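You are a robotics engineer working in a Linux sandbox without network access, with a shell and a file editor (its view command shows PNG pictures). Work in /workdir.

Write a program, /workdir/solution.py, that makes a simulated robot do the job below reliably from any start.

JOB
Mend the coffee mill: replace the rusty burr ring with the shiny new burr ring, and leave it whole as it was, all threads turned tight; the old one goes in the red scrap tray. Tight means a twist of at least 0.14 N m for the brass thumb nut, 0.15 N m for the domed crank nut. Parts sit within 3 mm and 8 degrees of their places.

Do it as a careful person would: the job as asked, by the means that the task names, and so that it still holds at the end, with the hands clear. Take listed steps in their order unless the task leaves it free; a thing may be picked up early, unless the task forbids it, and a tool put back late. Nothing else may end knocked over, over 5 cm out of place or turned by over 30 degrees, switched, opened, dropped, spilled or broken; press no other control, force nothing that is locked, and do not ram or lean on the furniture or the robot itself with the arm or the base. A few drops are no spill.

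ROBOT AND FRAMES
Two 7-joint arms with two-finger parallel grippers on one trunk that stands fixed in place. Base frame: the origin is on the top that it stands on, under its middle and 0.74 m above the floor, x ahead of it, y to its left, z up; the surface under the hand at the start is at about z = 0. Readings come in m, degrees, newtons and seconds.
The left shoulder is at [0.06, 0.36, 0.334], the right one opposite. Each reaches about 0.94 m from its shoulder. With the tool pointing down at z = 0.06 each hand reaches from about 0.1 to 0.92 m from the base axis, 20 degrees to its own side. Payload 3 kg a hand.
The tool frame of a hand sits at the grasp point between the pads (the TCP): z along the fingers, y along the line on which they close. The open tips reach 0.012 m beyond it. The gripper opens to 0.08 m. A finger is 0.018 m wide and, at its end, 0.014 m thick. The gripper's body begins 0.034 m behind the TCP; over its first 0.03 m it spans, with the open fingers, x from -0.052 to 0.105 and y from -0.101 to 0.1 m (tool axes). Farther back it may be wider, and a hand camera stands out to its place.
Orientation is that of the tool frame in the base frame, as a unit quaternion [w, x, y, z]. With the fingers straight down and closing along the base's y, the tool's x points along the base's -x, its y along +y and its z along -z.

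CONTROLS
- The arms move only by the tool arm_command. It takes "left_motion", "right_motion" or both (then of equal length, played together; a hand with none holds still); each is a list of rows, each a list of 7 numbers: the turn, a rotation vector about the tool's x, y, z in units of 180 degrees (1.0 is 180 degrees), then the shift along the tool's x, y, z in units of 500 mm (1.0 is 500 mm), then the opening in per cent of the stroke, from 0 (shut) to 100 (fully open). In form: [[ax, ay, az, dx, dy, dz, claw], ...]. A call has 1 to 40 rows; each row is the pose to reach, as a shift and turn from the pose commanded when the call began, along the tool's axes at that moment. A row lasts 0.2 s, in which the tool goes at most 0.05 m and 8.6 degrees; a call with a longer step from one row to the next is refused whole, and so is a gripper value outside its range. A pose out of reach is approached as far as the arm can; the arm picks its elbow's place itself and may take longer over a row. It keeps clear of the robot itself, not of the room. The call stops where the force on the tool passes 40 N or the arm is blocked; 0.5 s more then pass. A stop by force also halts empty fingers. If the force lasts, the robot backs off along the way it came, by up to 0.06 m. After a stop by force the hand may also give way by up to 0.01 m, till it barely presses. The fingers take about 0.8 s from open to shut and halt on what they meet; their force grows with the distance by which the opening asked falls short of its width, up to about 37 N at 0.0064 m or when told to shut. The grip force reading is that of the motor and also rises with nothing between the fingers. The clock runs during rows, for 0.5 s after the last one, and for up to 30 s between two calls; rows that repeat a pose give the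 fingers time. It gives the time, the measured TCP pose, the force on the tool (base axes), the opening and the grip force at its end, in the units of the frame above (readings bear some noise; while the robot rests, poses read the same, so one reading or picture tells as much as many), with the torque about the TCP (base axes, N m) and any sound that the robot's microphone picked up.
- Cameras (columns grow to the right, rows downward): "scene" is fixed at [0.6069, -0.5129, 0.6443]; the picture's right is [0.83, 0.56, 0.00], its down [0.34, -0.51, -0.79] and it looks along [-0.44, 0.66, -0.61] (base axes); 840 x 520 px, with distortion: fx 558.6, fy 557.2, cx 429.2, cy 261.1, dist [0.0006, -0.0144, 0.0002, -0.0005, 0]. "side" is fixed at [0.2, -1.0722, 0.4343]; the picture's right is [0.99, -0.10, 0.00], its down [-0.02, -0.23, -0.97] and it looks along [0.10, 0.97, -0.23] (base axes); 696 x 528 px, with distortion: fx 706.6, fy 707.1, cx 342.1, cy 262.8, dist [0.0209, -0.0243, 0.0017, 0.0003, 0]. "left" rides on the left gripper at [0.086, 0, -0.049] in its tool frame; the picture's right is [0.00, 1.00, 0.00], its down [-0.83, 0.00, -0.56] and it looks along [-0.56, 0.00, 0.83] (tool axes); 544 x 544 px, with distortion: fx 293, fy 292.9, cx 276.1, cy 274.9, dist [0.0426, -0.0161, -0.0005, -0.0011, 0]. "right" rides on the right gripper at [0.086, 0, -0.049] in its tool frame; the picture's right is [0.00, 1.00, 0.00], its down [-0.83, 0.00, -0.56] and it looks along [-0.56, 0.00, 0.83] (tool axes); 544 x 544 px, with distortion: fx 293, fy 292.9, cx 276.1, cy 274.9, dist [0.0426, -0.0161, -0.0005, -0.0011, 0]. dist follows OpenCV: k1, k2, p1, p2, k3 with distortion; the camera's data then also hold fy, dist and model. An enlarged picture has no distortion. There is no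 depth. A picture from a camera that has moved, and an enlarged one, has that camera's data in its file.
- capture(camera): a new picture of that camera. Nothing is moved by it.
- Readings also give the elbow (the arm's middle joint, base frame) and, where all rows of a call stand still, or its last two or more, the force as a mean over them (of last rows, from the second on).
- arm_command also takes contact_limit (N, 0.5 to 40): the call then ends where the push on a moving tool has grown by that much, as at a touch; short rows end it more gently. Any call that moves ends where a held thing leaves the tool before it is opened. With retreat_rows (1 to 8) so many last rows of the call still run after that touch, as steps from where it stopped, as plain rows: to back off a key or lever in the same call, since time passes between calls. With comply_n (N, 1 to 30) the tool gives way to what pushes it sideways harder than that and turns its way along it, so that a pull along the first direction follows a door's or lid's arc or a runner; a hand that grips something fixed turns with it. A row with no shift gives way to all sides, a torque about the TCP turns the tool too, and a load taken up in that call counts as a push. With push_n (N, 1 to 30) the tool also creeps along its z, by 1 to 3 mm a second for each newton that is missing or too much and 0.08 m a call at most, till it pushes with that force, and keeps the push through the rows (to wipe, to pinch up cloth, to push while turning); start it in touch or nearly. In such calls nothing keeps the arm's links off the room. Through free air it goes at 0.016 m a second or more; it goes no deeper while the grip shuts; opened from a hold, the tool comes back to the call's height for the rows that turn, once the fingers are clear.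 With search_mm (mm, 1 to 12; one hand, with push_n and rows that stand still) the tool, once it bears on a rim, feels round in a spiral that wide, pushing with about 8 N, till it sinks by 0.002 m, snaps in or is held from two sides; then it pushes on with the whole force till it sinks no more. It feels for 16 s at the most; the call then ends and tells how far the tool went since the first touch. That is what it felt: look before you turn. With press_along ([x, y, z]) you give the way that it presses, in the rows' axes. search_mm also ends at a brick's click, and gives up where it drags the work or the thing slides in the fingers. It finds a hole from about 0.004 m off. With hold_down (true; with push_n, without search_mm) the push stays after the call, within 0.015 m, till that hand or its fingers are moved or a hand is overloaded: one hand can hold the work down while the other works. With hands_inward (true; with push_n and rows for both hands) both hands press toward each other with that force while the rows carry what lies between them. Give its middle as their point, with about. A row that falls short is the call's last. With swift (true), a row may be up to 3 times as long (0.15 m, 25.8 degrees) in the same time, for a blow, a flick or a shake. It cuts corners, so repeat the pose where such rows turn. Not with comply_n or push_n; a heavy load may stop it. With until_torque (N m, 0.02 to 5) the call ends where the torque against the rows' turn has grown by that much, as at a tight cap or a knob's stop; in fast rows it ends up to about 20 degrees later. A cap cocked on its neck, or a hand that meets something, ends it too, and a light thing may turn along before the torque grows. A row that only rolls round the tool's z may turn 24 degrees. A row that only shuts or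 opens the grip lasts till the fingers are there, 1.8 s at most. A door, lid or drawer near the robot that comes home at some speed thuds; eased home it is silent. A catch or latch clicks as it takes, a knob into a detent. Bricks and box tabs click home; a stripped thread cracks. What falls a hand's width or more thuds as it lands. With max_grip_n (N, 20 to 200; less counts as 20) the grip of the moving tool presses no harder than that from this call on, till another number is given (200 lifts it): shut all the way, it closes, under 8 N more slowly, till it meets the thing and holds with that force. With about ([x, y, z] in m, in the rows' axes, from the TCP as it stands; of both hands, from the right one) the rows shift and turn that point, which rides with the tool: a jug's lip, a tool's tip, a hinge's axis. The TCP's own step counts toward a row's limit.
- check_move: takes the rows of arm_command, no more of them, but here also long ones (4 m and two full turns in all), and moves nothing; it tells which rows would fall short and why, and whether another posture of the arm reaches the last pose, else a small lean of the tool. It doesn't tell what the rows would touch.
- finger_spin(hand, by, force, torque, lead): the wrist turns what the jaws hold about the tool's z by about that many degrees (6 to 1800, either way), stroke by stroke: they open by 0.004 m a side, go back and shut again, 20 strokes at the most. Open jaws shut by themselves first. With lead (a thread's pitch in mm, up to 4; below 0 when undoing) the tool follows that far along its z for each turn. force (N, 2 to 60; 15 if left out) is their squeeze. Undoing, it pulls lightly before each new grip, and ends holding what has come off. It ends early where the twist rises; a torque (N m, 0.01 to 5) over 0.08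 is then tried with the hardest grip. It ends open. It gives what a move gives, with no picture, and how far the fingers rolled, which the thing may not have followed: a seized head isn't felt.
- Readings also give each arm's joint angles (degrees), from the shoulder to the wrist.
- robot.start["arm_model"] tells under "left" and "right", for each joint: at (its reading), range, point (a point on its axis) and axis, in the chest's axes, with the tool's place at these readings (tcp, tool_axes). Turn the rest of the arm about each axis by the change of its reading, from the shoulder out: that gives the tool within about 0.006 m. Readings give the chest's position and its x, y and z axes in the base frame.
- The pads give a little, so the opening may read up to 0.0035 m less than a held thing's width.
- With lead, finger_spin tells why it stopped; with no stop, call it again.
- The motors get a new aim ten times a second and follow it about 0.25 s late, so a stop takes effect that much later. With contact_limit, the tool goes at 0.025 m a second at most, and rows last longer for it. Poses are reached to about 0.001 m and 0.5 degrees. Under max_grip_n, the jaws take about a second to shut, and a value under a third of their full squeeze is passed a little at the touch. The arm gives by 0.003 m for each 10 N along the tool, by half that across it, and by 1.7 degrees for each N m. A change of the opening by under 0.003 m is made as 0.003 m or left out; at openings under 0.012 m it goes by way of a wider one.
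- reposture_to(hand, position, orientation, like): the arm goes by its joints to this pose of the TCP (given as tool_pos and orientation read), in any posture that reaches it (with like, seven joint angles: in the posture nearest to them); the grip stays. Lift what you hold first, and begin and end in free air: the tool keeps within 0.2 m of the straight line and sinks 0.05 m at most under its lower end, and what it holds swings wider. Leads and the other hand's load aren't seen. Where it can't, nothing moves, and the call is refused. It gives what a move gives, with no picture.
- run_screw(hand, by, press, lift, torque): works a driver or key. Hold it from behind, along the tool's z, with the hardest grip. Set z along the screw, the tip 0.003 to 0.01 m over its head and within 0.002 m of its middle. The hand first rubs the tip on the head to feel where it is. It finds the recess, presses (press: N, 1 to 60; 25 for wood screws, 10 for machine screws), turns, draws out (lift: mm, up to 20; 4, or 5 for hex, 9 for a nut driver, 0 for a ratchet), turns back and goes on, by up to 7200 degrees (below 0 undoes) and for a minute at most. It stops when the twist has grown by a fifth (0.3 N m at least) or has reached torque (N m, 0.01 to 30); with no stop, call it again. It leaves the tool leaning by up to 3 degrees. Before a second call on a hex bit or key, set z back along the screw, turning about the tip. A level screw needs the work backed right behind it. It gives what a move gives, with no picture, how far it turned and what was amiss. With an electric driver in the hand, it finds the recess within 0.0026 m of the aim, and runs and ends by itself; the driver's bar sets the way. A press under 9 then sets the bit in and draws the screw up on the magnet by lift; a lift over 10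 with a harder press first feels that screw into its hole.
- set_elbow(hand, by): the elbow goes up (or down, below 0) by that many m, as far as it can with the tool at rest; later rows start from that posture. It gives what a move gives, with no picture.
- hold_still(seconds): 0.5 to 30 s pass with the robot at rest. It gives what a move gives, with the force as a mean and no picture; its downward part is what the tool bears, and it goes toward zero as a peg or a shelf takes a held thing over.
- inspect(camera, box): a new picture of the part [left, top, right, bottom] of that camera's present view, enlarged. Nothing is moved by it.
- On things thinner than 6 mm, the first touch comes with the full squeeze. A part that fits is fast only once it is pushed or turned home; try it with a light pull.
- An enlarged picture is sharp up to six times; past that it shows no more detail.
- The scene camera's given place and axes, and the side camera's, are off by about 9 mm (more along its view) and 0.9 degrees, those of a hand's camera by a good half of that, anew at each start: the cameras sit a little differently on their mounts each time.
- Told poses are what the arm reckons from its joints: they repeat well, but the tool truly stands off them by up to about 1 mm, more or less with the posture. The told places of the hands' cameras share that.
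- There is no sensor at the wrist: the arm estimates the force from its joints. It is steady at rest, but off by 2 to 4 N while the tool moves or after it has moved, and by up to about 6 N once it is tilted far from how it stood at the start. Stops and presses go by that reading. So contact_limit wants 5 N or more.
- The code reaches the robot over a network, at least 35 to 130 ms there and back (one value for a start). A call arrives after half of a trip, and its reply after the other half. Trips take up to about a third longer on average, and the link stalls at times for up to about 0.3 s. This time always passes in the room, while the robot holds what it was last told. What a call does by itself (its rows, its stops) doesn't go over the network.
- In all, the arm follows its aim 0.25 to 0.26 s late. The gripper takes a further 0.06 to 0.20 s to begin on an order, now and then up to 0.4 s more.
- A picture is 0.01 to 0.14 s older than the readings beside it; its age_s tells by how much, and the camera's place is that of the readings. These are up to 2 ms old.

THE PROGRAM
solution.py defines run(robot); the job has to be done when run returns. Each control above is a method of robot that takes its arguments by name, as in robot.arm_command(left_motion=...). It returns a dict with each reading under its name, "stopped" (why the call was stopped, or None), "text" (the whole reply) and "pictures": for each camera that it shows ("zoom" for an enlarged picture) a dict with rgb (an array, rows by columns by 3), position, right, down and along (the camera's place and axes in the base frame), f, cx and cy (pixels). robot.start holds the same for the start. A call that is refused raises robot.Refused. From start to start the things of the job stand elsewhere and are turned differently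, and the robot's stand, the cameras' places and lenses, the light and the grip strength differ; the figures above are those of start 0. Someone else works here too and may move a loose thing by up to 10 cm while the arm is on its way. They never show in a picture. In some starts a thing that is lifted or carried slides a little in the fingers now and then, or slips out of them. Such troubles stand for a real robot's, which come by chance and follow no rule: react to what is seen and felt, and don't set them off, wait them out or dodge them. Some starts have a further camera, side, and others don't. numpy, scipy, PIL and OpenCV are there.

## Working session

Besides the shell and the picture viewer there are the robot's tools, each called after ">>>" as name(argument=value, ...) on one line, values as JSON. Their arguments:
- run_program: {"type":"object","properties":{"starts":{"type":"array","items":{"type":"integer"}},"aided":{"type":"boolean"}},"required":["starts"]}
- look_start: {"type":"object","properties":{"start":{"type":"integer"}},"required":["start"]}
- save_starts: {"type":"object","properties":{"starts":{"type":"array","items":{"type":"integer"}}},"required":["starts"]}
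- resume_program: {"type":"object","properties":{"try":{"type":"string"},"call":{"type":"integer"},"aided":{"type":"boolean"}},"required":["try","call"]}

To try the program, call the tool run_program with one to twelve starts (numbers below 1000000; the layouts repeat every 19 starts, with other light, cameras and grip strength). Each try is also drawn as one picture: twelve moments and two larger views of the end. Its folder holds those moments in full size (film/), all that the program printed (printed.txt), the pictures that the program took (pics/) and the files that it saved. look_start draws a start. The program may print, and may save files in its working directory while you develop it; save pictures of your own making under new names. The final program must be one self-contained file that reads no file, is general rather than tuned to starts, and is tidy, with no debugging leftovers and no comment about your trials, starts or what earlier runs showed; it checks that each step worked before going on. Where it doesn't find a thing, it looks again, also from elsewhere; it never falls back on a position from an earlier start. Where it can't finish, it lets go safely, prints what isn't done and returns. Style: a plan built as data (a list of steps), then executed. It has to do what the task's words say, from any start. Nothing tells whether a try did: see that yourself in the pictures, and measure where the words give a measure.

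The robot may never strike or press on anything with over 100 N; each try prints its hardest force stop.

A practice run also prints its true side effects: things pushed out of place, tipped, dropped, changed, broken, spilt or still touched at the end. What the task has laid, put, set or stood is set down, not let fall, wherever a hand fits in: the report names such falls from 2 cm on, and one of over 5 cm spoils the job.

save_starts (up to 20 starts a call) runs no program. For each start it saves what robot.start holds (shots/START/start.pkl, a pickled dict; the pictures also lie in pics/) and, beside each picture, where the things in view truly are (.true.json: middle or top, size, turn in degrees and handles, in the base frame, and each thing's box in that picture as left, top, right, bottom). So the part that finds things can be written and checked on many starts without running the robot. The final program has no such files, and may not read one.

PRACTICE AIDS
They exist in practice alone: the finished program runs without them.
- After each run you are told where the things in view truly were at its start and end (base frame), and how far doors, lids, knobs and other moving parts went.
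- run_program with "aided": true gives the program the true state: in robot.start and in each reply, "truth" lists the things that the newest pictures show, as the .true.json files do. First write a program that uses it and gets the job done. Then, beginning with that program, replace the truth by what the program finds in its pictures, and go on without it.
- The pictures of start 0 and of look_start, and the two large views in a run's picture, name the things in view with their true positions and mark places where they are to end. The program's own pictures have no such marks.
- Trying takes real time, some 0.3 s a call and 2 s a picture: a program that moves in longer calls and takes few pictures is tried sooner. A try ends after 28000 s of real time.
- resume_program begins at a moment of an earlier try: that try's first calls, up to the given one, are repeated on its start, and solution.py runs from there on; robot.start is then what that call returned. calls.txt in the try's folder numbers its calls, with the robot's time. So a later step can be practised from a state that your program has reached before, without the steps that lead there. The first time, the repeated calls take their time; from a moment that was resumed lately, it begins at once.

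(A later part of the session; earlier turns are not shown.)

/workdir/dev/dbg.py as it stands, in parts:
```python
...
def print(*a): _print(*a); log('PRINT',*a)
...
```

```bash
cd /workdir; sed -n 251,400p dev/a8_worker.py; sed -n 1,300p dev/a9_mender.py
```

```text
            points = points[(others.distance(points + 0.01 * UP) > 0.004) & ((others.distance(points - 0.005 * UP) < 0.006) | (not level))]
            for tip, roll in [(0, 0), *part.kind.fallen.rests] if len(points) else []:
                yield points, part.laid(turn('y', tip) @ turn('z', roll))
        if on_mill(spot):
            near = np.arange(-0.006, 0.0061, 0.002)
            yield (self.scene.mill.pose @ part.seat).out(list(product(near, near, np.arange(0, 0.021, 0.002)))), SQUARELY

    def locate(self, part, views, spot, reach):
        """The likeliest sighting of a part round a spot, however it lies."""
        shape, others, step, rough, found = part.kind.shape, self.in_the_way(part), part.radius / 10, [], []
        for points, laid in self.resting_places(part, spot, reach):
            yaws = range(0, 360, 10) if part.kind.period or 1 < laid.tilt < 179 else [0]
            score, place = edge_scan(views, shape.placed(laid), points, yaws, step)
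            rough.append((score, place @ laid))
        guesses = [guess for _, guess in sorted(rough, key=lambda item: -item[0])[:8]]
        for guess in guesses + [guess.raised(0.005) for guess in guesses if settled(guess)]:
            pose, support = self.best_match(part, views, [guess], 2 * step)
            corners = pose.out(shape.corners)
            floats = corners[:, 2].min() > 0.0035 + TRAY_FLOOR * self.scene.in_tray(pose.p) and others.distance(corners).min() > 0.004
            found.append(Sighting(pose, evidence(views, shape.placed(pose), others) - 0.1 * floats, support))
        return max(found, key=lambda seen: seen.score + seen.support + 0.08 * settled(seen.pose), default=Sighting(None, 0.0, 0.0))

    def views_round(self, part, spot):
        """Two slanting pictures of the ground round a spot, from sides on which little hides it."""
        others, options = self.in_the_way(part), []
        probes = spot + layer(np.r_[disc(0.02, 6), disc(0.05, 10)], 0.01)
        probes = probes[others.distance(probes) > 0]
        for back, first, (drawback, apart) in product((0.12, 0.04), range(0, 360, 30), ((0, 90), (0.1, 60), (0.5, 30))):
            path = [tool(spot * [1, 1, 0.5] + TRAVEL_HEIGHT * UP - back * heading(yaw), yaw) for yaw in (first, first + apart)]
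            hidden = sum(others.hides(probes, (pose @ self.arm.mount).p).sum() for pose in path)
            options.append((drawback + 3 * (0.12 - back) + 0.15 * hidden, path, None))
        path = self.begin(options, FULL_OPENING).path
        self.arm.insist(self.arm.grip(FULL_OPENING))
        return self.views_from(path, partial(self.arm.look, spot, 2 * (SEARCH_REACH + part.radius)))

    def spots_to_search(self, part):
        """Where a lost part may be: on the mill or under the place of its fall, where its colours show, or farther round."""
        mill, lost_at = self.scene.mill.pose.p, part.pose.out(part.middle) * [1, 1, 0]
        if level_gap(lost_at, mill) < 0.13 and on_mill(part.pose.p):
            yield mill + 0.11 * UP
        yield lost_at
        self.overviews = []
        for place in [lost_at] + OVERVIEW_PLACES[:2]:
            with suppress(NoWay):
                self.add_overview(place)
        yield from [guess.out(part.middle) * [1, 1, 0] for guess in self.guesses(part, 0.5)]
        rounds = 1 + part.vain_hunts % 3
        spots = [lost_at + 0.12 * rounds * heading(way) for way in range(0, 360, 60 // rounds)]
        yield from [spot for spot in spots if self.bare[np.linalg.norm(PLAN_GRID - spot[:2], axis=2) < SEARCH_REACH].any()]

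    def hunt(self, part):
        """Searches for a part that may lie any way up, and notes how it lies if it is found."""
        pose, score, part.astray = None, GOOD_EVIDENCE, True
        for spot in self.spots_to_search(part):
            with suppress(NoWay):
                seen = self.locate(part, self.views_round(part, spot), spot, SEARCH_REACH)
                pose, score = (seen.pose, seen.score) if seen.score > score else (pose, score)
            if score > SURE_EVIDENCE:
                break
        part.vain_hunts = 0 if pose else part.vain_hunts + 1
        if pose:
            part.pose, part.known = pose, True
            off = (self.scene.mill.pose @ part.seat).inv() @ pose
            if np.hypot(*off.p[:2]) < 0.011 and -0.004 < off.p[2] < (0.009 if part.kind.thread else 0.025) and off.tilt < 20:
                part.note_perch(off)

    # ---- the first look round

    def calibrate(self):
        """Finds how the camera sits on the hand from three views of the whole mill."""
        arm, mill = self.arm, self.scene.mill
        facing = bearing(mill.pose.p - arm.chain.shoulder)
        route = self.begin([(0.002 * abs(first + 30) + 0.01 * (70 - step) + 2 * (height - 0.24) + 10 * beyond,
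                             [tool(mill.pose.p + height * UP + beyond * heading(facing), facing + first + i * step) for i in range(3)], None)
                            for first, step, height, beyond in product(range(-90, 61, 30), (70, 50), (0.24, 0.29), (0, 0.07))])
        views = self.views_from(route.path, partial(arm.look, mill.pose.p + 0.12 * UP, 0.23))
        for shift in [0 * UP] + [reach * heading(way) for reach in (0.008, 0.016) for way in range(0, 360, 60)]:
            fits = []
            for spin in range(0, 360, 90) if arm is self.right else [0]:
                pose = mill.pose.shifted(shift).spun(spin)
                for view in views:
                    view.mount = NOMINAL_MOUNT
                for reach in (0.024, 0.012, 0.004):
                    pose, support = match(views, self.scene.shape(mill), pose, ON_TABLE, reach, mount_play=MOUNT_PLAY)
                fits.append((support, pose, views[0].mount))
            support, pose, mount = max(fits, key=lambda fit: fit[0])
            if support > 0.55:
                mill.pose, arm.mount = pose if arm is self.right else mill.pose, mount
                return
        raise Trouble('the camera could not be set up on the mill')

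    def survey(self):
        """Puts the left arm away, finds the things and sets up the camera."""
        scene = self.scene
        if not self.overviews:
            self.idle.go(self.idle.aim.raised(0.06))
            self.rise(0.44)
            self.stow_idle_arm()
        self.overviews, scene.mill.met = [], False
        for place in OVERVIEW_PLACES:
            self.add_overview(place)
            for thing in (scene.mill, scene.leaflet):
                thing.pose = (self.guesses(thing) or [None])[0]
            if len(self.overviews) > 1 and scene.mill.pose and scene.leaflet.pose:
                break
        self.find(scene.mill, afresh=False)
        self.stow_idle_arm()
        self.calibrate()
        scene.first_yaw = scene.mill.pose.yaw
        for view in self.overviews:
            view.mount = self.arm.mount
            bare = (colour_maps(view)['bare'] > 0.5) & ~covered(view, view.hand)
            pixels = view.pixels(np.dstack([PLAN_GRID, np.zeros(self.bare.shape)])).astype(np.float32)
            self.bare |= cv2.remap(bare.astype(np.uint8), pixels, None, cv2.INTER_NEAREST) > 0
        scene.leaflet.pose = (self.guesses(scene.leaflet) or [scene.leaflet.pose])[0]
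        self.find(scene.tray, afresh=False)
        self.find(scene.things['new burr ring'], afresh=False)


# ---------------------------------------------------------------- handling the parts

# (drawback, turn of the hand for a second look) and (drawback, sideways shift at the top of the way in)
SIDE_LOOKS = ((0, 60), (0.02, -60), (0.3, 0))
SLANTS = [(1 + reach, reach * heading(way)) for reach in (0.09, 0.18) for way in range(0, 360, 45)]
TILTS = (-24, -12, 0, 15, 30, 42)
OVER_SPINDLE, CLEAR_OF_CUP = 0.2, 0.047
STROKE_GAP, RELEASE_GAP, APPROACH_GAP = 0.009, 0.014, 0.018
SWEEP_ROOM = FULL_OPENING - 0.012
TABLE_MIDDLE = vec(0.33, -0.02)
MILL_SIDES = np.concatenate([layer(rim(0.136, 0.136), z) for z in (0.005, 0.045, PLATE_TOP)])
TWIST_MARGIN = 1.3
AWKWARD, POOR = 0.3, -0.7
# For a part in the fingers: how far a picture may shift and turn it, and how much of that is taken for noise (the yaw's in m at its rim)
JUST_GRIPPED = np.array([[0.002, 0.0005, 0.001, 0.01, 0.15, 0.03], [0.0015, 1, 0.002, 1, 0.025, 1]])
CARRIED = np.array([[0, 0.0005, 0.004, 0.01, 0.15, 0.03], [0, 1, 0, 1, 0.04, 0.0015]])

# How the hand meets a seat: the part's pose there, its grip, the poses to look from and the sweep of a stroke
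Visit = namedtuple('Visit', 'seat grip looks sweep')
# How well an arm gets at a loose part with some grips
Taking = namedtuple('Taking', 'ease arm grips')


def upright(pose):
    return pose.tilt > 170


def table_options(place, spins, grips):
    """Ways to a loose part at a place; the choice is (spin, grip, looks)."""
    options = []
    for grip in grips:
        for spin in spins if grip.fits else (0,):
            down = place.spun(spin) @ grip.hold
            top, hover = down.at_height(TRAVEL_HEIGHT), down.raised(HOVER)
            for drawback, side in SIDE_LOOKS if upright(down) else [(0.1, 0)]:
                looks = [hover.spun(side)] * bool(side) + [hover]
                options.append((drawback + grip.drawback, [top.spun(side), *looks, down, top], (spin, grip, looks)))
            options += [(drawback + grip.drawback, [top.shifted(slant), hover, down], (spin, grip, [hover]))
                        for drawback, slant in SLANTS * (not on_mill(down.p))]
    return options


def above_seat(part, down):
    """The tool pose over `down` at which a part is clear of the mill."""
    return down.at_height(max(OVER_SPINDLE, down.p[2] + part.kind.entry + 0.01))


def attitude(part, inside):
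    """The most upright pose in which a hand that holds a part like this can put it on the table."""
    poses = [part.laid(R).raised(gap) for R in [np.eye(3)] + [tool(0 * UP, 0, tilt).R @ inside.R for tilt in TILTS]
             for gap in (0, 0.002, 0.004)]
    return min(poses, key=lambda pose: round(pose.tilt) + 360 * (not clears_ground(pose @ inside.inv())))


def makeshift_grips(part, sweeping=False):
    """Grips on a part as it lies, good for carrying it only.

    From the best of them it can be stood up; the skewed and off-centre ones get it away from what it lies against.
    In a sweeping grip the fingers come wide open, and one of them brings the part to the other.
    """
    pose, (_, handle, point), grips = part.pose, part.kind.fallen, []
    shape, handle, point = part.kind.shape.placed(pose), pose.out(handle.corners), pose.out(point)
    ground = shape.corners[:, 2].min()
    point[2] = max(point[2] + 0.004, ground + 0.016, handle[:, 2].max() - 0.022) + 0.005 * on_mill(point)
    yaws = (bearing(pose.R[:, 2]) if 20 < pose.tilt < 160 else pose.yaw) + np.arange(0, 360, 15)
    across = np.array([(handle - point) @ heading(yaw + 90) for yaw in yaws])
    widths = np.ptp(across, axis=1)
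    steady = widths < np.minimum(np.roll(widths, 1), np.roll(widths, -1)) + 0.0005
    for i, tilt, ahead, side in product(np.flatnonzero((steady | part.small) & (widths < SWEEP_ROOM)),
                                        (0, 42) if settled(pose) else TILTS, (0, -0.006, 0.006), (-1, 1) if sweeping else (0,)):
        slide = side * (SWEEP_ROOM - widths[i]) / 2
        down = tool(standing(point, yaws[i]).out((ahead, across[i].min() + widths[i] / 2 + slide, 0)), yaws[i], tilt)
        grip = Grip(pose.inv() @ down, widths[i], fits=False, slide=slide)
        balls = hand_balls(opening_for(grip))
        if clears_ground(down, ground) and (shape.distance(down.out(balls[:, :3])) > balls[:, 3]).all():
            left = attitude(part, grip.hold.inv()).tilt
            drawback = 0.1 + 0.5 * (left > max(30, pose.tilt - 61)) + left / 300 if steady[i] else 1.3
            grips.append(grip._replace(drawback=drawback + 0.35 * bool(ahead) + 0.2 * sweeping))
    return grips


def opening_for(*grips):
    """How wide the fingers come for the widest of some grips."""
    return min(max((grip.width + 2 * abs(grip.slide) for grip in grips), default=0) + APPROACH_GAP, FULL_OPENING)


class Handler(Finder):
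    """Takes parts up, turns nuts and puts parts down."""

    def mill_options(self, part, grips, undoing, sweep=0):
        """Ways to a part's seat; the choice is a visit with the seat in the mill's frame."""
        mill, thread, options = self.scene.mill.pose, part.kind.thread, []
        turns = [(spin, sweep) for spin in part.kind.spins]
        if thread:
            turns = [(low, high - low) if undoing else (high, low - high) for low, high in thread.sectors]
        widest = max(abs(sweep) for _, sweep in turns)
        for (spin, sweep), grip in product(turns, grips):
            seat = (part.seat @ part.askew).spun(spin)
            down = mill @ seat.raised(thread.floor if thread else 0) @ grip.hold
            top, over = above_seat(part, down), Pose(mill.p + TRAVEL_HEIGHT * UP, down.R)
            way_out = [pose.spun(sweep) for pose in [down] + [top, over] * undoing]
            cramped = 0.9 * (1 - abs(sweep) / widest) + 0.8 * (abs(sweep) < 30) if thread else 0
            for drawback, side in SIDE_LOOKS if upright(down) else [(0, 0)]:
                looks = [over.spun(side)] * bool(side) + [over]
                options.append((drawback + grip.drawback + cramped, [*looks, top, down, *way_out], Visit(seat, grip, looks, sweep)))
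        return options

    def visit(self, part, grips, undoing, sweep=0):
        """Measures where the mill is, and goes over a part's seat."""
        mill = self.scene.mill
        try:
            visit = self.begin(self.mill_options(part, grips, undoing, sweep), grips[0].width, [mill]).choice
        except NoWay:
            self.scene.awkward_yaws.append(mill.pose.yaw)
            raise
        self.measure(mill, visit.looks)
        visit = visit._replace(seat=mill.pose @ visit.seat)
        if self.load:
            self.check_load()
        hold = self.load.inside.inv() if self.load else visit.grip.hold
        self.arm.insist(self.arm.go(above_seat(part, visit.seat @ hold)))
        return visit

    # ---- the fingers

    def holds(self, grip):
        width = self.arm.width
        return abs(width - grip.width) < 0.003 if grip.fits else 0.6 * grip.width < width < grip.width + 0.008

    def insist_on_load(self):
        if not self.holds(self.load.grip):
            raise Trouble(f'the {self.load.part.name} is not held as it was')

    def close_on(self, part, grip, pose):
        """Goes down round a part that has this pose and shuts the fingers on it."""
        arm, down = self.arm, pose @ grip.hold
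        opening = grip.width + STROKE_GAP if part.fitted and part.kind.thread else opening_for(grip)
        arm.insist(arm.go(down.at_height(max(arm.aim.p[2], down.p[2])), opening))
        arm.insist(arm.go(down.raised(min(HOVER, arm.aim.p[2] - down.p[2]))))
        arm.insist(arm.go(down, shift=0.005, rest=1, contact_limit=12))
        arm.insist(arm.grip(0))
        if not self.holds(grip):
            part.known = False
            raise Trouble(f'the fingers missed the {part.name}')

    def take_up(self, part, grip, pose):
        """Notes that the part, which has this pose, is now in the fingers."""
        inside = Pose((self.arm.pose.inv() @ pose).p, grip.hold.inv().R)
        inside.p[1] = grip.hold.inv().p[1] + grip.slide
        part.pose, part.fitted, part.rise, part.askew, part.met = None, False, 0.0, SQUARELY, True
        self.load = Load(part, grip, inside, inside)
        self.check_load(JUST_GRIPPED)

    def check_load(self, play=CARRIED):
        """Looks at the held part, and allows for how it has slid or tipped in the fingers."""
        arm, (part, grip, inside, seen), (freedom, noise) = self.arm, self.load, play
        self.insist_on_load()
        view = arm.look((arm.pose @ inside).out(part.middle), 1.7 * part.radius + 0.03)
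        pivot = standing(view.tool.p, bearing(view.tool.R[:, 1]) - 90)
        level = pivot.inv() @ view.tool
        shape, things = part.kind.shape.placed(level @ seen), self.scene.bulk()
        starts = [pivot.nudged([0, 0, -sunk, 0, tip, 0])
                  for sunk in np.arange(-0.001, 0.016, 0.002) for tip in ((0,) if part.small else (-0.09, 0, 0.09))]
        found, support = max((match([view], shape, start, freedom, 0.003, things) for start in starts),
                             key=lambda fit: fit[1] - 8 * abs(fit[0].p[2] - pivot.p[2]))
        change = pivot.inv() @ found
        if support > GOOD_MATCH:
            twist, noise = np.r_[change.p, rotvec(change.R)], np.r_[noise[:5], noise[5] / part.radius]
            sure = SQUARELY.nudged(twist * np.maximum(1 - noise ** 2 / (twist ** 2 + 1e-12), 0))
            self.load = Load(part, grip, level.inv() @ sure @ level @ inside, level.inv() @ change @ level @ seen)

    def distrust_grip(self):
        """Marks the present grip as good for carrying only."""
        self.load = self.load._replace(grip=self.load.grip._replace(width=self.arm.width, fits=False))

    def shortfall(self, pose):
        """How far above a pose the held part stands."""
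        return (self.arm.pose @ self.load.inside).p[2] - pose.p[2]

    def lower(self, pose):
        """Lowers the held part slowly to a pose, or till it bears on something."""
        arm, goal = self.arm, (pose @ self.load.inside.inv()).raised(-0.001)
        for limit in (9, 12):
            arm.go(goal, shift=0.0018, rest=1, contact_limit=limit)
            self.insist_on_load()
            if not arm.stopped or self.shortfall(pose) < 0.0015 or arm.force[2] > 7:
                break

    def let_go(self, gap):
        (part, grip, inside, _), self.load = self.load, None
        part.pose, part.known, part.astray = self.arm.pose @ inside, grip.fits, not grip.fits
        self.arm.grip(max(grip.width, self.arm.width) + gap)

    # ---- threads

    def on_axis(self, nut, start):
        """Where a stroke begins: on the axis that the hand is aimed along now, at the nut's present height."""
        return start.raised(nut.lift).shifted((self.arm.aim.p - start.p) * [1, 1, 0])

    def stroke(self, nut, now, start, steps):
        """Rows that open the fingers, go back to start, shut, and turn the nut by these steps."""
        gap, begin = nut.kind.grips[0].width + STROKE_GAP, self.on_axis(nut, start)
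        nut.rise = float(np.clip(nut.rise + PITCH * sum(steps) / 360, 0, THREAD_LENGTH))
        return ([(pose, gap) for pose in [now] + between(now, begin, ROW_SHIFT, ROW_ROLL)] +
                [(begin.spun(angle), 0) for angle in np.cumsum([0] + steps)])

    def play_strokes(self, nut, rows):
        """Runs strokes, and gives way to the nut if it draws the hand sideways."""
        arm = self.arm
        if not (arm.play(rows) and self.holds(nut.kind.grips[0])):
            self.scene.awkward_yaws.append(self.scene.mill.pose.yaw)
            raise Trouble(f'the fingers lost the {nut.name}')
        drawn = (arm.pose.p - arm.aim.p) * [1, 1, 0]
        if np.linalg.norm(drawn) > 0.0015:
            arm.insist(arm.go(arm.aim.shifted(0.6 * drawn)))

    def spin(self, nut, start, sweep, turns):
        """Turns a free-running nut, stroke by stroke, and ends holding it."""
        arm, count = self.arm, int(np.ceil(abs(sweep) / ROW_ROLL))
        strokes, per_call = int(np.ceil(360 * turns / abs(sweep))), MAX_ROWS // (2 * count + 3)
        for first in range(0, strokes, per_call):
            rows = []
            for _ in range(min(per_call, strokes - first)):
                rows += self.stroke(nut, rows[-1][0] if rows else arm.aim, start, [sweep / count] * count + [0])
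            self.play_strokes(nut, rows)

    def unscrew(self, nut, start, sweep):
        """Undoes a nut till a light pull lifts it."""
        arm = self.arm
        for turns in [(THREAD_LENGTH - nut.rise) / PITCH + 0.6] + [0.7] * 4:
            self.spin(nut, start, sweep, turns)
            held = arm.aim
            arm.insist(arm.go(held.raised(0.004), shift=0.001, rest=2))
            if arm.sag > -0.002 and arm.force[2] > -7:
                return arm.insist(arm.go(held, rest=1))
            arm.insist(arm.go(held, shift=0.002))
        raise Trouble(f'the {nut.name} does not come off')

    def tighten(self, nut, start, sweep):
        """A slow stroke at the full squeeze, in which the pads slip once the nut is tight."""
        self.play_strokes(nut, self.stroke(nut, self.arm.aim, start, [-4.0] * int(min(abs(sweep), 44) / 4)))

    def screw_down(self, nut, start, sweep):
        """Runs a nut down its thread and tightens it till it withstands more than the twist that is asked for."""
        arm, gap = self.arm, nut.kind.grips[0].width + STROKE_GAP
        arm.insist(arm.go(start.raised(nut.lift)))
        self.spin(nut, start, sweep, max(nut.rise / PITCH - 0.1, 0))
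        for tries in range(12):
            for _ in range(2 if tries else 1):
                self.tighten(nut, start, sweep)
            middle = self.on_axis(nut, start).spun(np.clip(sweep / 2, -22, 0))
            arm.insist(arm.grip(gap) and arm.go(middle))
            tight = arm.resists(TWIST_MARGIN * nut.kind.thread.twist) or tries > 7 and 'no room' in (arm.stopped or '')
            arm.insist(arm.grip(gap) and arm.go(middle))
            if tight:
                self.tighten(nut, start, 20)
                return arm.insist(arm.grip(gap) and arm.go(self.on_axis(nut, start)))
        raise Trouble(f'the {nut.name} does not get tight')

    # ---- off the mill and onto it

    def take_off(self, part):
        arm = self.arm
        seat, grip, _, sweep = self.visit(part, part.kind.grips, True)
        self.close_on(part, grip, seat.raised(part.lift))
        if part.kind.thread:
            self.unscrew(part, seat @ grip.hold, sweep)
            seat = seat.shifted((arm.aim.p - seat.p) * [1, 1, 0])
        self.take_up(part, grip, seat.spun(sweep).raised(part.rise))
        arm.insist(arm.go(arm.aim.raised(0.016), shift=0.002, contact_limit=14))
        arm.insist(arm.go(arm.aim.at_height(above_seat(part, seat @ grip.hold).p[2]), shift=0.008))

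    def usable_grips(self, part):
        """The grips in which a part can be brought to its seat, each with its drawback there."""
        scene, grips = self.scene, []
        for grip in [grip for grip in part.kind.grips if grip.hold not in part.spurned] or part.kind.grips:
            routes = self.planner.routes(self.mill_options(part, [grip], False), hand_balls(grip.width),
                                         scene.bulk(part), scene.bulk(part, scene.mill))
            grips += [grip._replace(drawback=min(2 - route.merit, 0.7)) for route in routes[:1]]
        return grips or part.kind.grips

    def work_in(self, rest):
        """Brings the held part down to a pose; if it catches, it is felt in, or aimed afresh where it has turned in the fingers."""
        arm, play = self.arm, self.load.part.kind.play
        self.lower(rest)
        for tries_left in range(4, -1, -1):
            aimed = self.load.inside
            if self.shortfall(rest) > 0.0015:
                arm.go(arm.aim, rest=4)
                self.check_load()
            if self.shortfall(rest) < play or not tries_left:
                return self.shortfall(rest) < play
            if abs(wrap((arm.pose @ aimed).yaw - (arm.pose @ self.load.inside).yaw)) > 0.7 and not self.load.part.kind.thread:
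                clear = self.shortfall(rest) + 0.004
                arm.insist(arm.go(arm.aim.raised(0.004), shift=0.002) and arm.go(rest.raised(clear) @ self.load.inside.inv(), shift=0.002))
                self.lower(rest)
            else:
                arm.feel_in()
```

```bash
cd /workdir; sed -n 301,800p dev/a9_mender.py
```

```text
    def insert(self, part):
        """Lowers the held part onto its seat, or a nut onto the start of its thread, and lets go of it."""
        arm = self.arm
        try:
            visit = self.visit(part, [self.load.grip], False)
        except NoWay:
            part.spurned.append(self.load.grip.hold)
            self.distrust_grip()
            raise
        rise = THREAD_LENGTH if part.kind.thread else 0
        rest = visit.seat.raised(rise)
        goal = rest @ self.load.inside.inv()
        arm.insist(arm.go(goal.raised(part.kind.entry - rise), shift=0.02))
        if not self.work_in(rest):
            arm.insist(arm.go(arm.aim.at_height(goal.p[2] + part.kind.entry + 0.01), shift=0.003, contact_limit=14))
            self.distrust_grip()
            raise Trouble(f'the {part.name} does not go home')
        self.let_go(STROKE_GAP if part.kind.thread else 0.016)
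        part.fitted, part.rise = True, rise
        return visit._replace(seat=visit.seat.shifted((part.pose.p - rest.p) * [1, 1, 0]))

    def confirm(self, part, looks):
        """Makes sure by pictures that a part sits in its place on the mill, and gives its pose against its seat."""
        scene, mill = self.scene, self.scene.mill
        self.rise()
        views = self.views_from(looks, partial(self.look_at, mill)) + [self.look_at(part)]
        mill.pose, _ = self.wider_match(mill, views[:-1], [mill.pose], 0.006)
        seat, others = mill.pose @ part.seat, scene.shape(mill, [part]).placed(mill.pose)
        freedom = ON_SEAT * [1, 1, 1, 1, 1, bool(part.kind.period)]
        starts = [seat.raised(rise).spun(spin) for rise in (0, 0.004, 0.008, 0.014)
                  for spin in ((-10, -5, 0, 5, 10) if part.kind is CRANK_KIND else (0,))]
        pose, support = max((match(views, part.kind.shape, start, freedom, 0.003, others) for start in starts),
                            key=lambda fit: fit[1] - 15 * min(abs(fit[0].p[2] - seat.p[2]), 0.006))
        if support < GOOD_MATCH:
            part.pose, part.fitted, part.known, part.astray = seat, False, False, True
            raise Trouble(f'the {part.name} is not on its seat')
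        part.note_perch(seat.inv() @ pose)
        if part.rise:
            raise Trouble(f'the {part.name} is not right down')
        return seat.inv() @ pose

    # ---- off the table and onto it

    def ease_of_taking(self, part, grips, planner=None):
        return self.ease(table_options(part.pose, part.kind.spins, grips), opening_for(*grips), [part], planner)

    def pick_up(self, part, grips):
        arm = self.arm
        spin, grip, looks = self.begin(table_options(part.pose, part.kind.spins, grips), opening_for(*grips), [part]).choice
        arm.insist(arm.grip(opening_for(grip)))
        self.measure(part, looks)
        if not grip.fits:
            grip = min(makeshift_grips(part, bool(grip.slide)), default=None, key=lambda other, planned=grip.hold: (
                (part.pose @ other.hold).angle_to(arm.aim) + 1000 * np.linalg.norm(other.hold.p - planned.p)))
            if not grip or (part.pose @ grip.hold).angle_to(arm.aim) > 18:
                raise Trouble(f'the {part.name} does not lie as it seemed to')
        self.close_on(part, grip, part.pose.spun(spin))
        self.take_up(part, grip, part.pose.spun(spin))
        outward = (arm.aim.p - self.scene.mill.pose.p) * [1, 1, 0]
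        if 0.03 < np.linalg.norm(outward) < CLEAR_OF_CUP:
            arm.insist(arm.go(arm.aim.shifted(CLEAR_OF_CUP * unit(outward) - outward + 0.003 * UP), shift=0.003))
        arm.insist(arm.go(arm.aim.raised(0.03), shift=0.01))

    def free_places(self, part):
        """Places on the bare table, handy for the arm and away from its edge and from other things, best first."""
        scene, cells = self.scene, np.dstack([PLAN_GRID, np.full(self.bare.shape, 0.015)])[::3, ::3]
        room = cv2.distanceTransform(self.bare.astype(np.uint8), cv2.DIST_L2, 5)[::3, ::3] * CELL
        off_robot = (self.planner.body + self.planner.own_pedestal + BACK_WALL).distance(cells)
        room, off_edge = np.minimum(room, off_robot - 0.08), np.minimum(inland(self.bare)[::3, ::3], off_robot)
        for thing in scene.loose:
            margin = 0.05 if thing in (scene.mill, scene.leaflet) or thing.kind is RING_KIND else 0.01
            room = np.minimum(room, solid(thing.pose.out(thing.kind.shape.corners)).distance(cells) - margin)
        hopper = scene.things['hopper']
        for kept in self.free_places(hopper)[:1] if hopper.fitted and part is not hopper else []:
            room = np.minimum(room, np.linalg.norm(cells - kept, axis=2) - hopper.radius - 0.01)
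        reach = np.linalg.norm((cells - self.right.chain.shoulder)[..., :2], axis=2)
        merit = (np.minimum(room - part.radius, 0.035) - 0.25 * np.maximum(np.abs(reach - 0.53) - 0.11, 0) -
                 0.2 * np.maximum(0.2 - off_edge, 0) - 0.06 * np.linalg.norm(cells - TABLE_MIDDLE, axis=2) - (room < part.radius - 0.02))
        places = []
        while len(places) < 8 and merit.max() > -0.5:
            places.append(cells[np.unravel_index(merit.argmax(), merit.shape)] * [1, 1, 0])
            merit[np.linalg.norm(cells - places[-1], axis=2) < 0.05] = -1
        return places

    def placings(self, places, step=0.05):
        """Options for putting the held part down with its middle at one of these points, each a step worse than the last."""
        part, grip, inside, _ = self.load
        laid, options = part.laid(np.eye(3)) if grip.fits else attitude(part, inside), []
        for (rank, point), yaw in product(enumerate(places), range(0, 360, 30)):
            place = standing(point, yaw) @ laid
            down = place @ inside.inv()
            handy = abs(wrap(down.yaw + 180 - bearing(point - self.arm.chain.shoulder) - 30))
            options += [(drawback + step * rank + 0.001 * handy,
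                         [down.at_height(TRAVEL_HEIGHT).shifted(slant), down.raised(HOVER), down.raised(0.003)], place)
                        for drawback, slant in [(0, 0 * UP)] + SLANTS * (rank == 0)]
        return options

    def set_down(self, options, tray=None):
        """Puts the held part down at the best of some (drawback, path, place) options, and sees how it stands."""
        arm, (part, grip, _, _) = self.arm, self.load
        _, path, _, place = self.begin(options, grip.width + RELEASE_GAP)
        if tray:
            self.measure(tray, [path[0].toward(path[1], 0.4)])
        self.check_load()
        goal = place @ self.load.inside.inv()
        arm.insist(arm.go(goal.raised(HOVER)))
        if arm.go(goal.raised(0.018), shift=0.005, contact_limit=10):
            self.lower(place.raised(0.001))
        if self.shortfall(place) > 0.003:
            self.check_load()
            self.lower(place.raised(0.001))
        if self.shortfall(place) > (0.006 if grip.fits else 0.025):
            self.bare &= np.linalg.norm(PLAN_GRID - place.p[:2], axis=2) > 0.02
            self.distrust_grip()
            raise Trouble(f'something is in the way under the {part.name}')
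        self.let_go(RELEASE_GAP)
        if grip.fits:
            part.pose = standing(part.pose.p, part.pose.yaw).at_height(place.p[2])
            self.measure(part, [arm.aim.raised(HOVER)])
        else:
            self.find(part)

    def park(self):
        """Puts the held part on the table; a ring is turned so that it can be taken again in a grip that fits the mill."""
        part, grip = self.load.part, self.load.grip
        options = self.placings(self.free_places(part))
        if part.kind is RING_KIND and not grip.fits and self.arm is self.right:
            things, grips = self.scene.bulk(), self.usable_grips(part)
            balls, ranked = hand_balls(opening_for(*grips)), []
            for drawback, path, place in [option for option in options if option[0] < 0.3]:
                ways = [way for way in table_options(righted(place), part.kind.spins, grips) if way[0] < 1]
                ranked += [(drawback - route.merit, path, place) for route in self.planner.routes(ways, balls, things, things)[:1]]
            options += ranked
        self.set_down(options)

    def hand_over(self):
        """Puts down what is held in a makeshift way or by the left hand, and makes the right arm the working one."""
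        if self.load and (self.arm is self.left or not self.load.grip.fits):
            self.park()
        if self.arm is self.left:
            self.change_arms()

    # ---- parts that are hard to get at

    def mill_room(self, poses):
        """How near the mill comes to anything else in these poses."""
        return self.in_the_way(self.scene.mill).distance(np.array([pose.out(MILL_SIDES) for pose in poses])).min()

    def carry_mill(self, choices):
        """Lifts the mill a little by its spindle, and moves it by the best of some (drawback, shift) choices."""
        arm, mill, options = self.arm, self.scene.mill, []
        for (drawback, shift), grip in product(choices, SPINDLE_GRIPS):
            down = mill.pose @ grip.hold
            top = down.at_height(TRAVEL_HEIGHT)
            options.append((drawback, [top, down, down.shifted(shift), top.shifted(shift)], (grip, shift)))
        _, path, _, (grip, shift) = self.begin(options, opening_for(*SPINDLE_GRIPS), [mill])
        self.measure(mill, path[:1])
        self.close_on(mill, grip, mill.pose)
        held, self.way_out = arm.aim, []
        done = arm.go(held.raised(0.007), shift=0.002) and arm.go(arm.aim.shifted(shift), shift=0.005, contact_limit=12)
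        arm.go(arm.aim.at_height(held.p[2]), shift=0.002, rest=1)
        moved = (arm.pose.p - held.p) * [1, 1, 0]
        mill.pose, mill.known, self.scene.mill_carried = mill.pose.shifted(moved), False, self.scene.mill_carried + moved
        arm.insist(arm.grip(opening_for(grip)) and done)
        self.find(mill)

    def make_way(self, part, ease):
        """Moves the mill off a part that is wedged beside it, if a hand then gets at it with more ease; tells whether it did."""
        mill, now, middle, choices = self.scene.mill, self.scene.mill.pose, part.pose.out([part.middle]), []
        if BOX.distance(now.into(middle))[0] > 0.11 or on_mill(middle[0]) or self.scene.mill_aside:
            return False
        shifts = [reach * heading(way) for way, reach in product(range(0, 360, 30), (0.05, 0.09))
                  if self.mill_room([now.shifted(step * heading(way)) for step in np.linspace(0.012, reach, 4)]) > 0.005]
        for shift in sorted(shifts, key=lambda shift: -BOX.distance(now.into(middle - shift))[0])[:4]:
            mill.pose = now.shifted(shift)
            choices += [(-taking.ease, shift) for taking in self.takings(part)[:1] if taking.ease > ease + 0.3]
        mill.pose = now
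        if choices:
            self.carry_mill(choices)
        return bool(choices)

    def put_mill_back(self):
        if self.scene.mill_aside:
            self.carry_mill([(0, -self.scene.mill_carried)])

    def takings(self, part):
        """Ways to get hold of a part as it lies, best first; the search ends at a handy one."""
        takings = []
        for sweeping in (False, True):
            grips = makeshift_grips(part, sweeping)
            grips += [grip._replace(drawback=0) for grip in part.kind.grips if settled(part.pose) and not sweeping]
            for arm, planner, drawback in ((self.right, self.planner, 0), (self.left, Planner(self.left.chain), 0.15)):
                if all(taking.ease <= AWKWARD for taking in takings):
                    takings.append(Taking(self.ease_of_taking(part, grips, planner) - drawback, arm, grips))
        return sorted((taking for taking in takings if taking.ease > HOPELESS), key=lambda taking: -taking.ease)

    def shift(self, part):
        """Moves a part to a handy place and stands it more upright; after a vain try it goes about that in another way."""
        takings = self.takings(part)
        ease = takings[0].ease if takings else HOPELESS
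        if ease < (AWKWARD if part.vain_shifts > 1 else POOR) and self.make_way(part, ease):
            return self.find(part)
        if not takings:
            part.known = False
            raise NoWay(f'no hand can get at the {part.name}')
        _, arm, grips = takings[part.vain_shifts % len(takings)]
        part.shifts, part.vain_shifts = part.shifts + 1, part.vain_shifts + 1
        if arm is self.left:
            self.change_arms()
            if arm.mount is NOMINAL_MOUNT:
                self.calibrate()
        self.pick_up(part, grips)
        part.vain_shifts = 0
        self.park()
        self.hand_over()
        self.put_mill_back()

    def fetch(self, part, grips):
        """Takes a part in one of these grips from wherever and however it lies, unless it turns out to be on the mill."""
        for _ in range(6):
            if not part.known:
                self.find(part)
            if part.fitted:
                return self.put_mill_back()
            ready = settled(part.pose) and not self.scene.mill_aside
            if ready and self.ease_of_taking(part, grips) > (AWKWARD if part.shifts < 3 else HOPELESS):
                return self.pick_up(part, grips)
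            self.shift(part)
        raise Trouble(f'the {part.name} can not be taken')


# ---------------------------------------------------------------- the steps of the job

SQUARE, AS_IT_STOOD, CREEP = 2.5, 15, 10
HANDY_MILL, COST_OF_TURNING = 1.0, 0.4


class Mender(Handler):
    """Each step goes on from whatever state its part is in, so that it can be tried again."""

    def get_ready(self):
        """Sees to it that the right arm is at work, that the mill's place is known and that no fallen part lies on it."""
        self.hand_over()
        if self.scene.first_yaw is not None and not self.scene.mill.known:
            self.find(self.scene.mill)
        for part in self.scene.parts:
            fallen = part.known and not part.fitted and not self.load and on_mill(part.pose.p)
            if fallen and part.shifts < 4 and self.ease_of_taking(part, makeshift_grips(part)) > AWKWARD:
                self.shift(part)

    def lay_aside(self, part):
        self.make_handy(part)
        if not (part.fitted or part.known or self.load):
            self.find(part)
        if part.fitted:
            self.take_off(part)
        if self.load:
            self.park()

    def scrap(self, part):
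        scene = self.scene
        if not (self.load and scene.tray.known):
            self.find(scene.tray)
        if not (part.fitted or self.load):
            self.find(part)
            if scene.in_tray(part.pose.out(part.middle)):
                return
            self.fetch(part, part.kind.grips)
        if part.fitted:
            self.take_off(part)
        self.set_down(self.placings([scene.tray.pose.out(vec(x, 0, TRAY_FLOOR)) for x in (0, 0.02, -0.02)], 0.6), scene.tray)

    def refit(self, part):
        thread = part.kind.thread
        self.make_handy(part)
        if not (part.fitted or self.load):
            self.fetch(part, self.usable_grips(part))
        if part.fitted and part.rise and not thread:
            self.take_off(part)
        if self.load:
            visit = self.insert(part)
        else:
            visit = self.visit(part, part.kind.grips, False)
            if thread:
                self.close_on(part, visit.grip, visit.seat.raised(part.lift))
        if thread:
            self.screw_down(part, visit.seat @ visit.grip.hold, visit.sweep)
        self.confirm(part, visit.looks[::-1])

    def square_up(self, crank, lead=0.0):
        """Turns the crank by its knob to the middle of its play on the spindle, or `lead` degrees past that."""
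        arm, mill, options = self.arm, self.scene.mill, []
        for grip, (drawback, side) in product(KNOB_GRIPS, SIDE_LOOKS):
            down = mill.pose @ crank.seat @ grip.hold
            looks = [Pose(mill.pose.p + TRAVEL_HEIGHT * UP, down.R).spun(spin) for spin in (side, 0)]
            options.append((drawback + grip.drawback, [*looks, down.at_height(TRAVEL_HEIGHT), down], (grip, looks)))
        grip, looks = self.begin(options, opening_for(*KNOB_GRIPS), [mill]).choice
        for _ in range(3):
            yaw = self.confirm(crank, looks).yaw
            if abs(yaw - lead) < SQUARE:
                return
            self.close_on(crank, grip, mill.pose @ crank.seat.spun(yaw))
            arm.insist(arm.go(mill.pose @ crank.seat.spun(lead) @ grip.hold, shift=0.001, rest=2))
            arm.insist(arm.grip(opening_for(grip)))
        raise Trouble(f'the {crank.name} does not stay square')

    def turn_mill(self, sweep):
        """Turns the whole mill on the table by its hopper; the hand has to turn farther, as the pads creep on the cup."""
        arm, mill, hopper, creep = self.arm, self.scene.mill, self.scene.things['hopper'], np.copysign(CREEP, sweep)
        seat, grip, _, sweep = self.visit(hopper, hopper.kind.grips, True, sweep + creep)
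        self.close_on(hopper, grip, seat)
        start = arm.aim
        done = arm.play([(pose, 0) for pose in between(start, start.spun(sweep), ROW_SHIFT, 4)])
        mill.pose, mill.known = mill.pose.spun(arm.pose.yaw - start.yaw - creep), False
        arm.insist(done and arm.grip(FULL_OPENING))
        self.find(mill)

    def ease_if_turned(self, sweep):
        """The merit of the worst way to the thumb nuts and the ring, were the mill turned by so much."""
        scene, mill = self.scene, self.scene.mill
        now = mill.pose
        if sweep and self.mill_room([now.spun(angle) for angle in np.linspace(0, sweep, 10)]) < 0.008:
            return HOPELESS
        mill.pose = now.spun(sweep)
        merits = [self.ease(self.mill_options(part, part.kind.grips, True), part.kind.grips[0].width, [mill])
                  for part in scene.parts if part.kind is THUMB_NUT_KIND or part.kind is RING_KIND]
        mill.pose = now
        return min(merits) - 0.5 * sum(abs(wrap(now.yaw + sweep - yaw)) < 15 for yaw in scene.awkward_yaws)

    def make_handy(self, part):
        """Ahead of the work on a thumb nut, turns the mill if the hand has too little room as it stands."""
        for _ in range(3 if part.kind is THUMB_NUT_KIND and not self.load else 0):
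            merits = {0: self.ease_if_turned(0)}
            if merits[0] < HANDY_MILL:
                merits.update({sweep: self.ease_if_turned(sweep) - COST_OF_TURNING - 0.001 * abs(sweep)
                               for sweep in range(-90, 91, 15) if sweep})
            sweep = max(merits, key=merits.get)
            if not sweep:
                return
            self.turn_mill(sweep)

    def turn_back(self):
        for _ in range(4):
            sweep = wrap(self.scene.first_yaw - self.scene.mill.pose.yaw)
            if abs(sweep) < AS_IT_STOOD:
                return
            self.turn_mill(sweep)
        raise Trouble('the mill does not turn')

    # ---- when a step has gone wrong

    def recover(self):
        """Finds out whether the fingers still hold their load, gets the hand up and looks at what stood near it."""
        arm, low = self.arm, self.arm.pose.p[2] < 0.13
        if self.load:
            arm.grip(0)
            part, grip, inside, _ = self.load
            if arm.width < 0.6 * grip.width:
                part.pose, part.known, part.astray, self.load = arm.pose @ inside, False, True, None
            elif not self.holds(grip):
                self.distrust_grip()
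        if not self.load and arm.width > 0.002:
            arm.grip(arm.width + STROKE_GAP)
        near = [thing for thing in self.scene.loose if low and thing.met and level_gap(thing.pose.p, arm.pose.p) < 0.15]
        arm.go(arm.aim.raised(0.02), shift=0.004)
        with suppress(Trouble):
            self.rise()
        for thing in near:
            with suppress(Trouble):
                self.find(thing)

    def withdraw(self):
        """Puts down what the fingers hold and lifts the hand clear."""
        for _ in range(4):
            try:
                if self.load:
                    self.park()
                return self.rise(0.36)
            except (Trouble, self.arm.robot.Refused):
                self.recover()


# ---------------------------------------------------------------- the plan

PLAN = [
    ('find the things', Mender.survey, None),
    ('take off the', Mender.lay_aside, 'domed nut'),
    ('take off the', Mender.lay_aside, 'crank'),
    ('take off the', Mender.lay_aside, 'first thumb nut'),
    ('take off the', Mender.lay_aside, 'second thumb nut'),
    ('take off the', Mender.lay_aside, 'hopper'),
    ('scrap the', Mender.scrap, 'rusty burr ring'),
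    ('fit the', Mender.refit, 'new burr ring'),
    ('fit the', Mender.refit, 'hopper'),
    ('screw on the', Mender.refit, 'first thumb nut'),
    ('screw on the', Mender.refit, 'second thumb nut'),
    ('stand the mill as it stood', Mender.turn_back, None),
    ('fit the', Mender.refit, 'crank'),
    ('screw on the', Mender.refit, 'domed nut'),
    ('turn back the', partial(Mender.square_up, lead=3), 'crank'),
    ('tighten the', Mender.refit, 'domed nut'),
    ('square up the', Mender.square_up, 'crank'),
    ('check on the', Mender.scrap, 'rusty burr ring'),
]
ATTEMPTS = 8


def run(robot):
    mender = Mender(robot)
    for index, (words, action, name) in enumerate(PLAN):
        for _ in range(ATTEMPTS):
            try:
                mender.get_ready()
                action(mender, *[mender.scene.things[name]] if name else [])
                break
            except (Trouble, robot.Refused) as trouble:
                print(f'{words} {name or ""}: {trouble}')
                mender.recover()
        else:
            mender.withdraw()
            print('Not done:', '; '.join(f'{words} {name or ""}' for words, _, name in PLAN[index:]))
            return
    mender.withdraw()
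    print('The mill is mended.')
```

```bash
cd /workdir; cat dev/dbg.py; cat dev/a[0-9]*_*.py > /tmp/final.py; python3 -m pyflakes /tmp/final.py 2>&1 | head; awk '{print length}' /tmp/final.py | sort -n | awk '{a[NR]=$1} END{print a[NR], a[NR-10], a[NR-50], a[NR-100], a[NR-200]}'; python3 - <<'E'
import ast,re
src=open('/tmp/final.py').read()
t=ast.parse(src)
names=set()
for n in ast.walk(t):
    if isinstance(n,(ast.FunctionDef,ast.ClassDef)): names.add(n.name)
for n in t.body:
    if isinstance(n,ast.Assign):
        for x in ast.walk(n.targets[0]):
            if isinstance(x,ast.Name): names.add(x.id)
for n in ast.walk(t):
    if isinstance(n,ast.Attribute) and isinstance(n.ctx,ast.Store): names.add(n.attr)
for nm in sorted(names):
    if len(re.findall(r'\b'+nm+r'\b',src))<2: print('unused',nm)
E
```

```text
# ---- debugging wrappers (development only)
import builtins,traceback,pickle,time,functools
_print=builtins.print
def log(*a):
    with open('log.txt','a') as f: _print(*a,file=f)
def print(*a): _print(*a); log('PRINT',*a)
_S=dict(calls=0,t=0,truth={},views=[],depth=0,robot=None,mender=None)
def _p(P): return 'None' if P is None else f'({P.p[0]:.4f},{P.p[1]:.4f},{P.p[2]:.4f}|{P.yaw:.1f},{P.tilt:.1f})'
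def _d(P): return f'{(P.p*1000).round(1)}{np.degrees(rotvec(P.R)).round(1)}'
_SH={'coffee mill box':'box','shiny new burr ring':'new','rusty burr ring':'rusty','copper hopper':'hopper','mill crank':'crank','brass thumb nut':'thumb','domed crank nut':'dome','red scrap tray':'tray','leaflet':'leaf'}
class Spy:
    def __init__(s,r): s._r=r; s.start=_S['start']=r.start; s.Refused=r.Refused
    def __getattr__(s,n):
        f=getattr(s._r,n)
        def g(**k):
            try: r=f(**k)
            except s.Refused as e: log('  REFUSED',n,str(e)[:200]); raise
            _S['calls']+=1; _S['t']=r.get('time',_S['t'])
            if n=='check_move':
                if 'fall short' in r['text']: log('  CHECK',r['text'][:260].replace('\n',' '))
                return r
            ex=' | '.join(l for l in r['text'].split('\n') if not l.startswith(('left_','right_','chest','time','head','stops so far'))).split('joints allow')[0]
            if n!='inspect':
                h='left' if 'left_motion' in k or k.get('hand')=='left' else 'right'; m=k.get(h+'_motion',[])
                log(f"    #{_S['calls']} t{_S['t']} {h[0].upper()}{n[:3]}{len(m)} p{np.round(r[h+'_tool_pos'],4).tolist()} F{r[h+'_ft_force']} Tz{r[h+'_wrist_torque'][2]} w{r[h+'_gripper_width']} g{r[h+'_gripper_force']} J{np.round(r[h+'_joint angles']).astype(int).tolist()}",r['stopped'] or '',ex[:200] if len(ex)>12 else '')
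            ch=[]; seen={}
            for x in r.get('truth',[]):
                if x['name'] in _SH:
                    nm=_SH[x['name']]; seen.setdefault(nm,[]).append((x.get('centre'),x.get('yaw'),x.get('tilt')))
            for nm,v in seen.items():
                if _S['truth'].get(nm)!=v: ch.append(f'{nm}{v}'); _S['truth'][nm]=v
            if ch: log('        T',' '.join(ch))
            return r
        return g
def _wrap(cls,name,pre=None,post=None):
    f=getattr(cls,name)
    @functools.wraps(f)
    def g(s,*a,**k):
        if _S.get('quiet'): return f(s,*a,**k)
        nm=' '.join(x.name for x in a if isinstance(x,Thing))
        if pre: log(f'  {name} {nm}',pre(s,*a,**k) if callable(pre) else '')
        t0=time.process_time(); r=f(s,*a,**k)
        if post: log(f'  ={name} {nm}',post(s,r,*a,**k))
        return r
    setattr(cls,name,g); return g
_look=Arm.look
def look(s,*a,**k):
    v=_look(s,*a,**k); v.no=_S['calls']; _S['views'].append(dict(no=v.no,width=s.width,mount=(s.mount.p,s.mount.R),truth=dict(_S['truth']))); return v
Arm.look=look
_match=match; _M=[]
def match(views,shape,pose,freedom,reach,others=Shape(),mount_play=np.zeros(6)):
    r=_match(views,shape,pose,freedom,reach,others,mount_play); nos=[v.no for v in views]; _S['best']=(nos,max(round(r[1],2),_S['best'][1] if _S.get('best',[0])[0]==nos else 0)); _S['last']=(nos,round(r[1],2)); return r
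def _state():
    m=_S['mender']; return {n:dict(met=t.met,fitted=t.fitted,rise=t.rise,known=t.known,astray=t.astray,pose=t.pose and (t.pose.p,t.pose.R)) for n,t in m.scene.things.items()}
def _rec(kind,thing,pose,**k):
    m=_S['mender']; _M.append(dict(kind=kind,name=thing.name,views=_S['last'][0],support=_S['last'][1],pose=(pose.p,pose.R),state=_state(),load=m.load and (m.load.part.name,m.load.inside.p,m.load.inside.R),**k))
    return ''
_wrap(Mender,'best_match',post=lambda s,r,t,*a:_rec('best',t,r[0])+f"{_p(r[0])} {_S['last']} was {_p(t.pose)}")
_wrap(Mender,'guesses',post=lambda s,r,t,*a:[_p(x) for x in r])
_wrap(Mender,'calibrate',True,post=lambda s,r:f"{_p(s.scene.mill.pose)} {_d(NOMINAL_MOUNT.inv()@s.arm.mount)} {_S['last']}")
_wrap(Mender,'travel',lambda s,r:f'merit {r.merit:.2f} to {_p(r.path[0])} end {_p(r.path[-1])} q{np.degrees(r.posture).round()}')
_wrap(Mender,'check_load',post=lambda s,r,*a:(_S.update(last=_S['best']) or '')+_rec('hand',s.load.part,s.load.seen)+f"{s.load.part.name} {'fresh' if a else ''} inside {_d(s.load.inside@s.load.grip.hold)} seen {_d(s.load.seen@s.load.grip.hold)} {_S['last']}")
_wrap(Arm,'resists',post=lambda s,r,t:f'{t:.3f} {r}'); _wrap(Mender,'change_arms',True)
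_wrap(Mender,'lower',post=lambda s,r,g:f'err {(((s.arm.pose@s.load.inside).p-g.p)*1000).round(1)} F{s.arm.force} {s.load.part.name}')
_wrap(Mender,'confirm',post=lambda s,r,p,l:f"{_d(r)} {_S['best']}")
_wrap(Mender,'ease_if_turned',post=lambda s,r,w:f'{w} {r:.2f}'); _wrap(Mender,'ease_of_taking',post=lambda s,r,p,g,*a:f'{len(g)} grips {r:.2f} {len(a)}')
_locate=Finder.locate
def locate(s,part,views,spot,reach):
    _S['quiet']=True; t0=time.process_time()
    try: r=_locate(s,part,views,spot,reach)
    finally: _S['quiet']=False
    _S['last']=([v.no for v in views],round(r[1],2))
    if r[0]: _rec('locate',part,r[0],spot=spot,reach=reach)
    log(f"  =locate {part.name} at {spot.round(3)} {_p(r[0])} mid {r[0] and r[0].out(part.middle).round(4)} {_S['last']} {time.process_time()-t0:.0f}s"); return r
Finder.locate=locate
_wrap(Arm,'feel_in',True)
for _n in ('take_off','pick_up','park','insert','unscrew','screw_down','find','recover','hunt','shift','turn_mill','carry_mill'): _wrap(Mender,_n,True)
def _step(f,i):
    def g(m,*a):
        _S['mender']=m; _S['step']=i; log(f"STEP {getattr(f,'func',f).__name__} {a[0].name if a else ''} call {_S['calls']} t{_S['t']}")
        pickle.dump(_dump(m),open(f"state_{_S['calls']}.pkl",'wb'))
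        return f(m,*a)
    return g
def _dump(m):
    P=lambda x:x and (x.p,x.R)
    return dict(things={n:dict(fitted=t.fitted,rise=t.rise,known=t.known,met=t.met,astray=t.astray,pose=P(t.pose)) for n,t in m.scene.things.items()},mount=P(m.right.mount),aim=P(m.arm.aim),opening=m.arm.opening,bare=np.packbits(m.bare),
        load=m.load and (m.load.part.name,P(m.load.grip.hold),tuple(m.load.grip[1:]),P(m.load.inside),P(m.load.seen)),step=_S.get('step'),first_yaw=m.scene.first_yaw,model={k:_S['start'][k] for k in('arm_model','chest position','chest axes')})
PLAN=[(w,_step(f,i),n) for i,(w,f,n) in enumerate(PLAN)]
_run=run
def run(robot):
    try: _run(Spy(robot))
    except Exception: print('EXC',traceback.format_exc()[-700:])
    if _S['mender']: pickle.dump(_dump(_S['mender']),open(f"state_{_S['calls']}.pkl",'wb'))
    log('END',_S['t'],_S['calls']); pickle.dump(dict(views=_S['views'],matches=_M),open('dbg.pkl','wb'))
python3.13: No module named pyflakes
145 134 123 115 103
unused __add__
unused __matmul__
unused run
```

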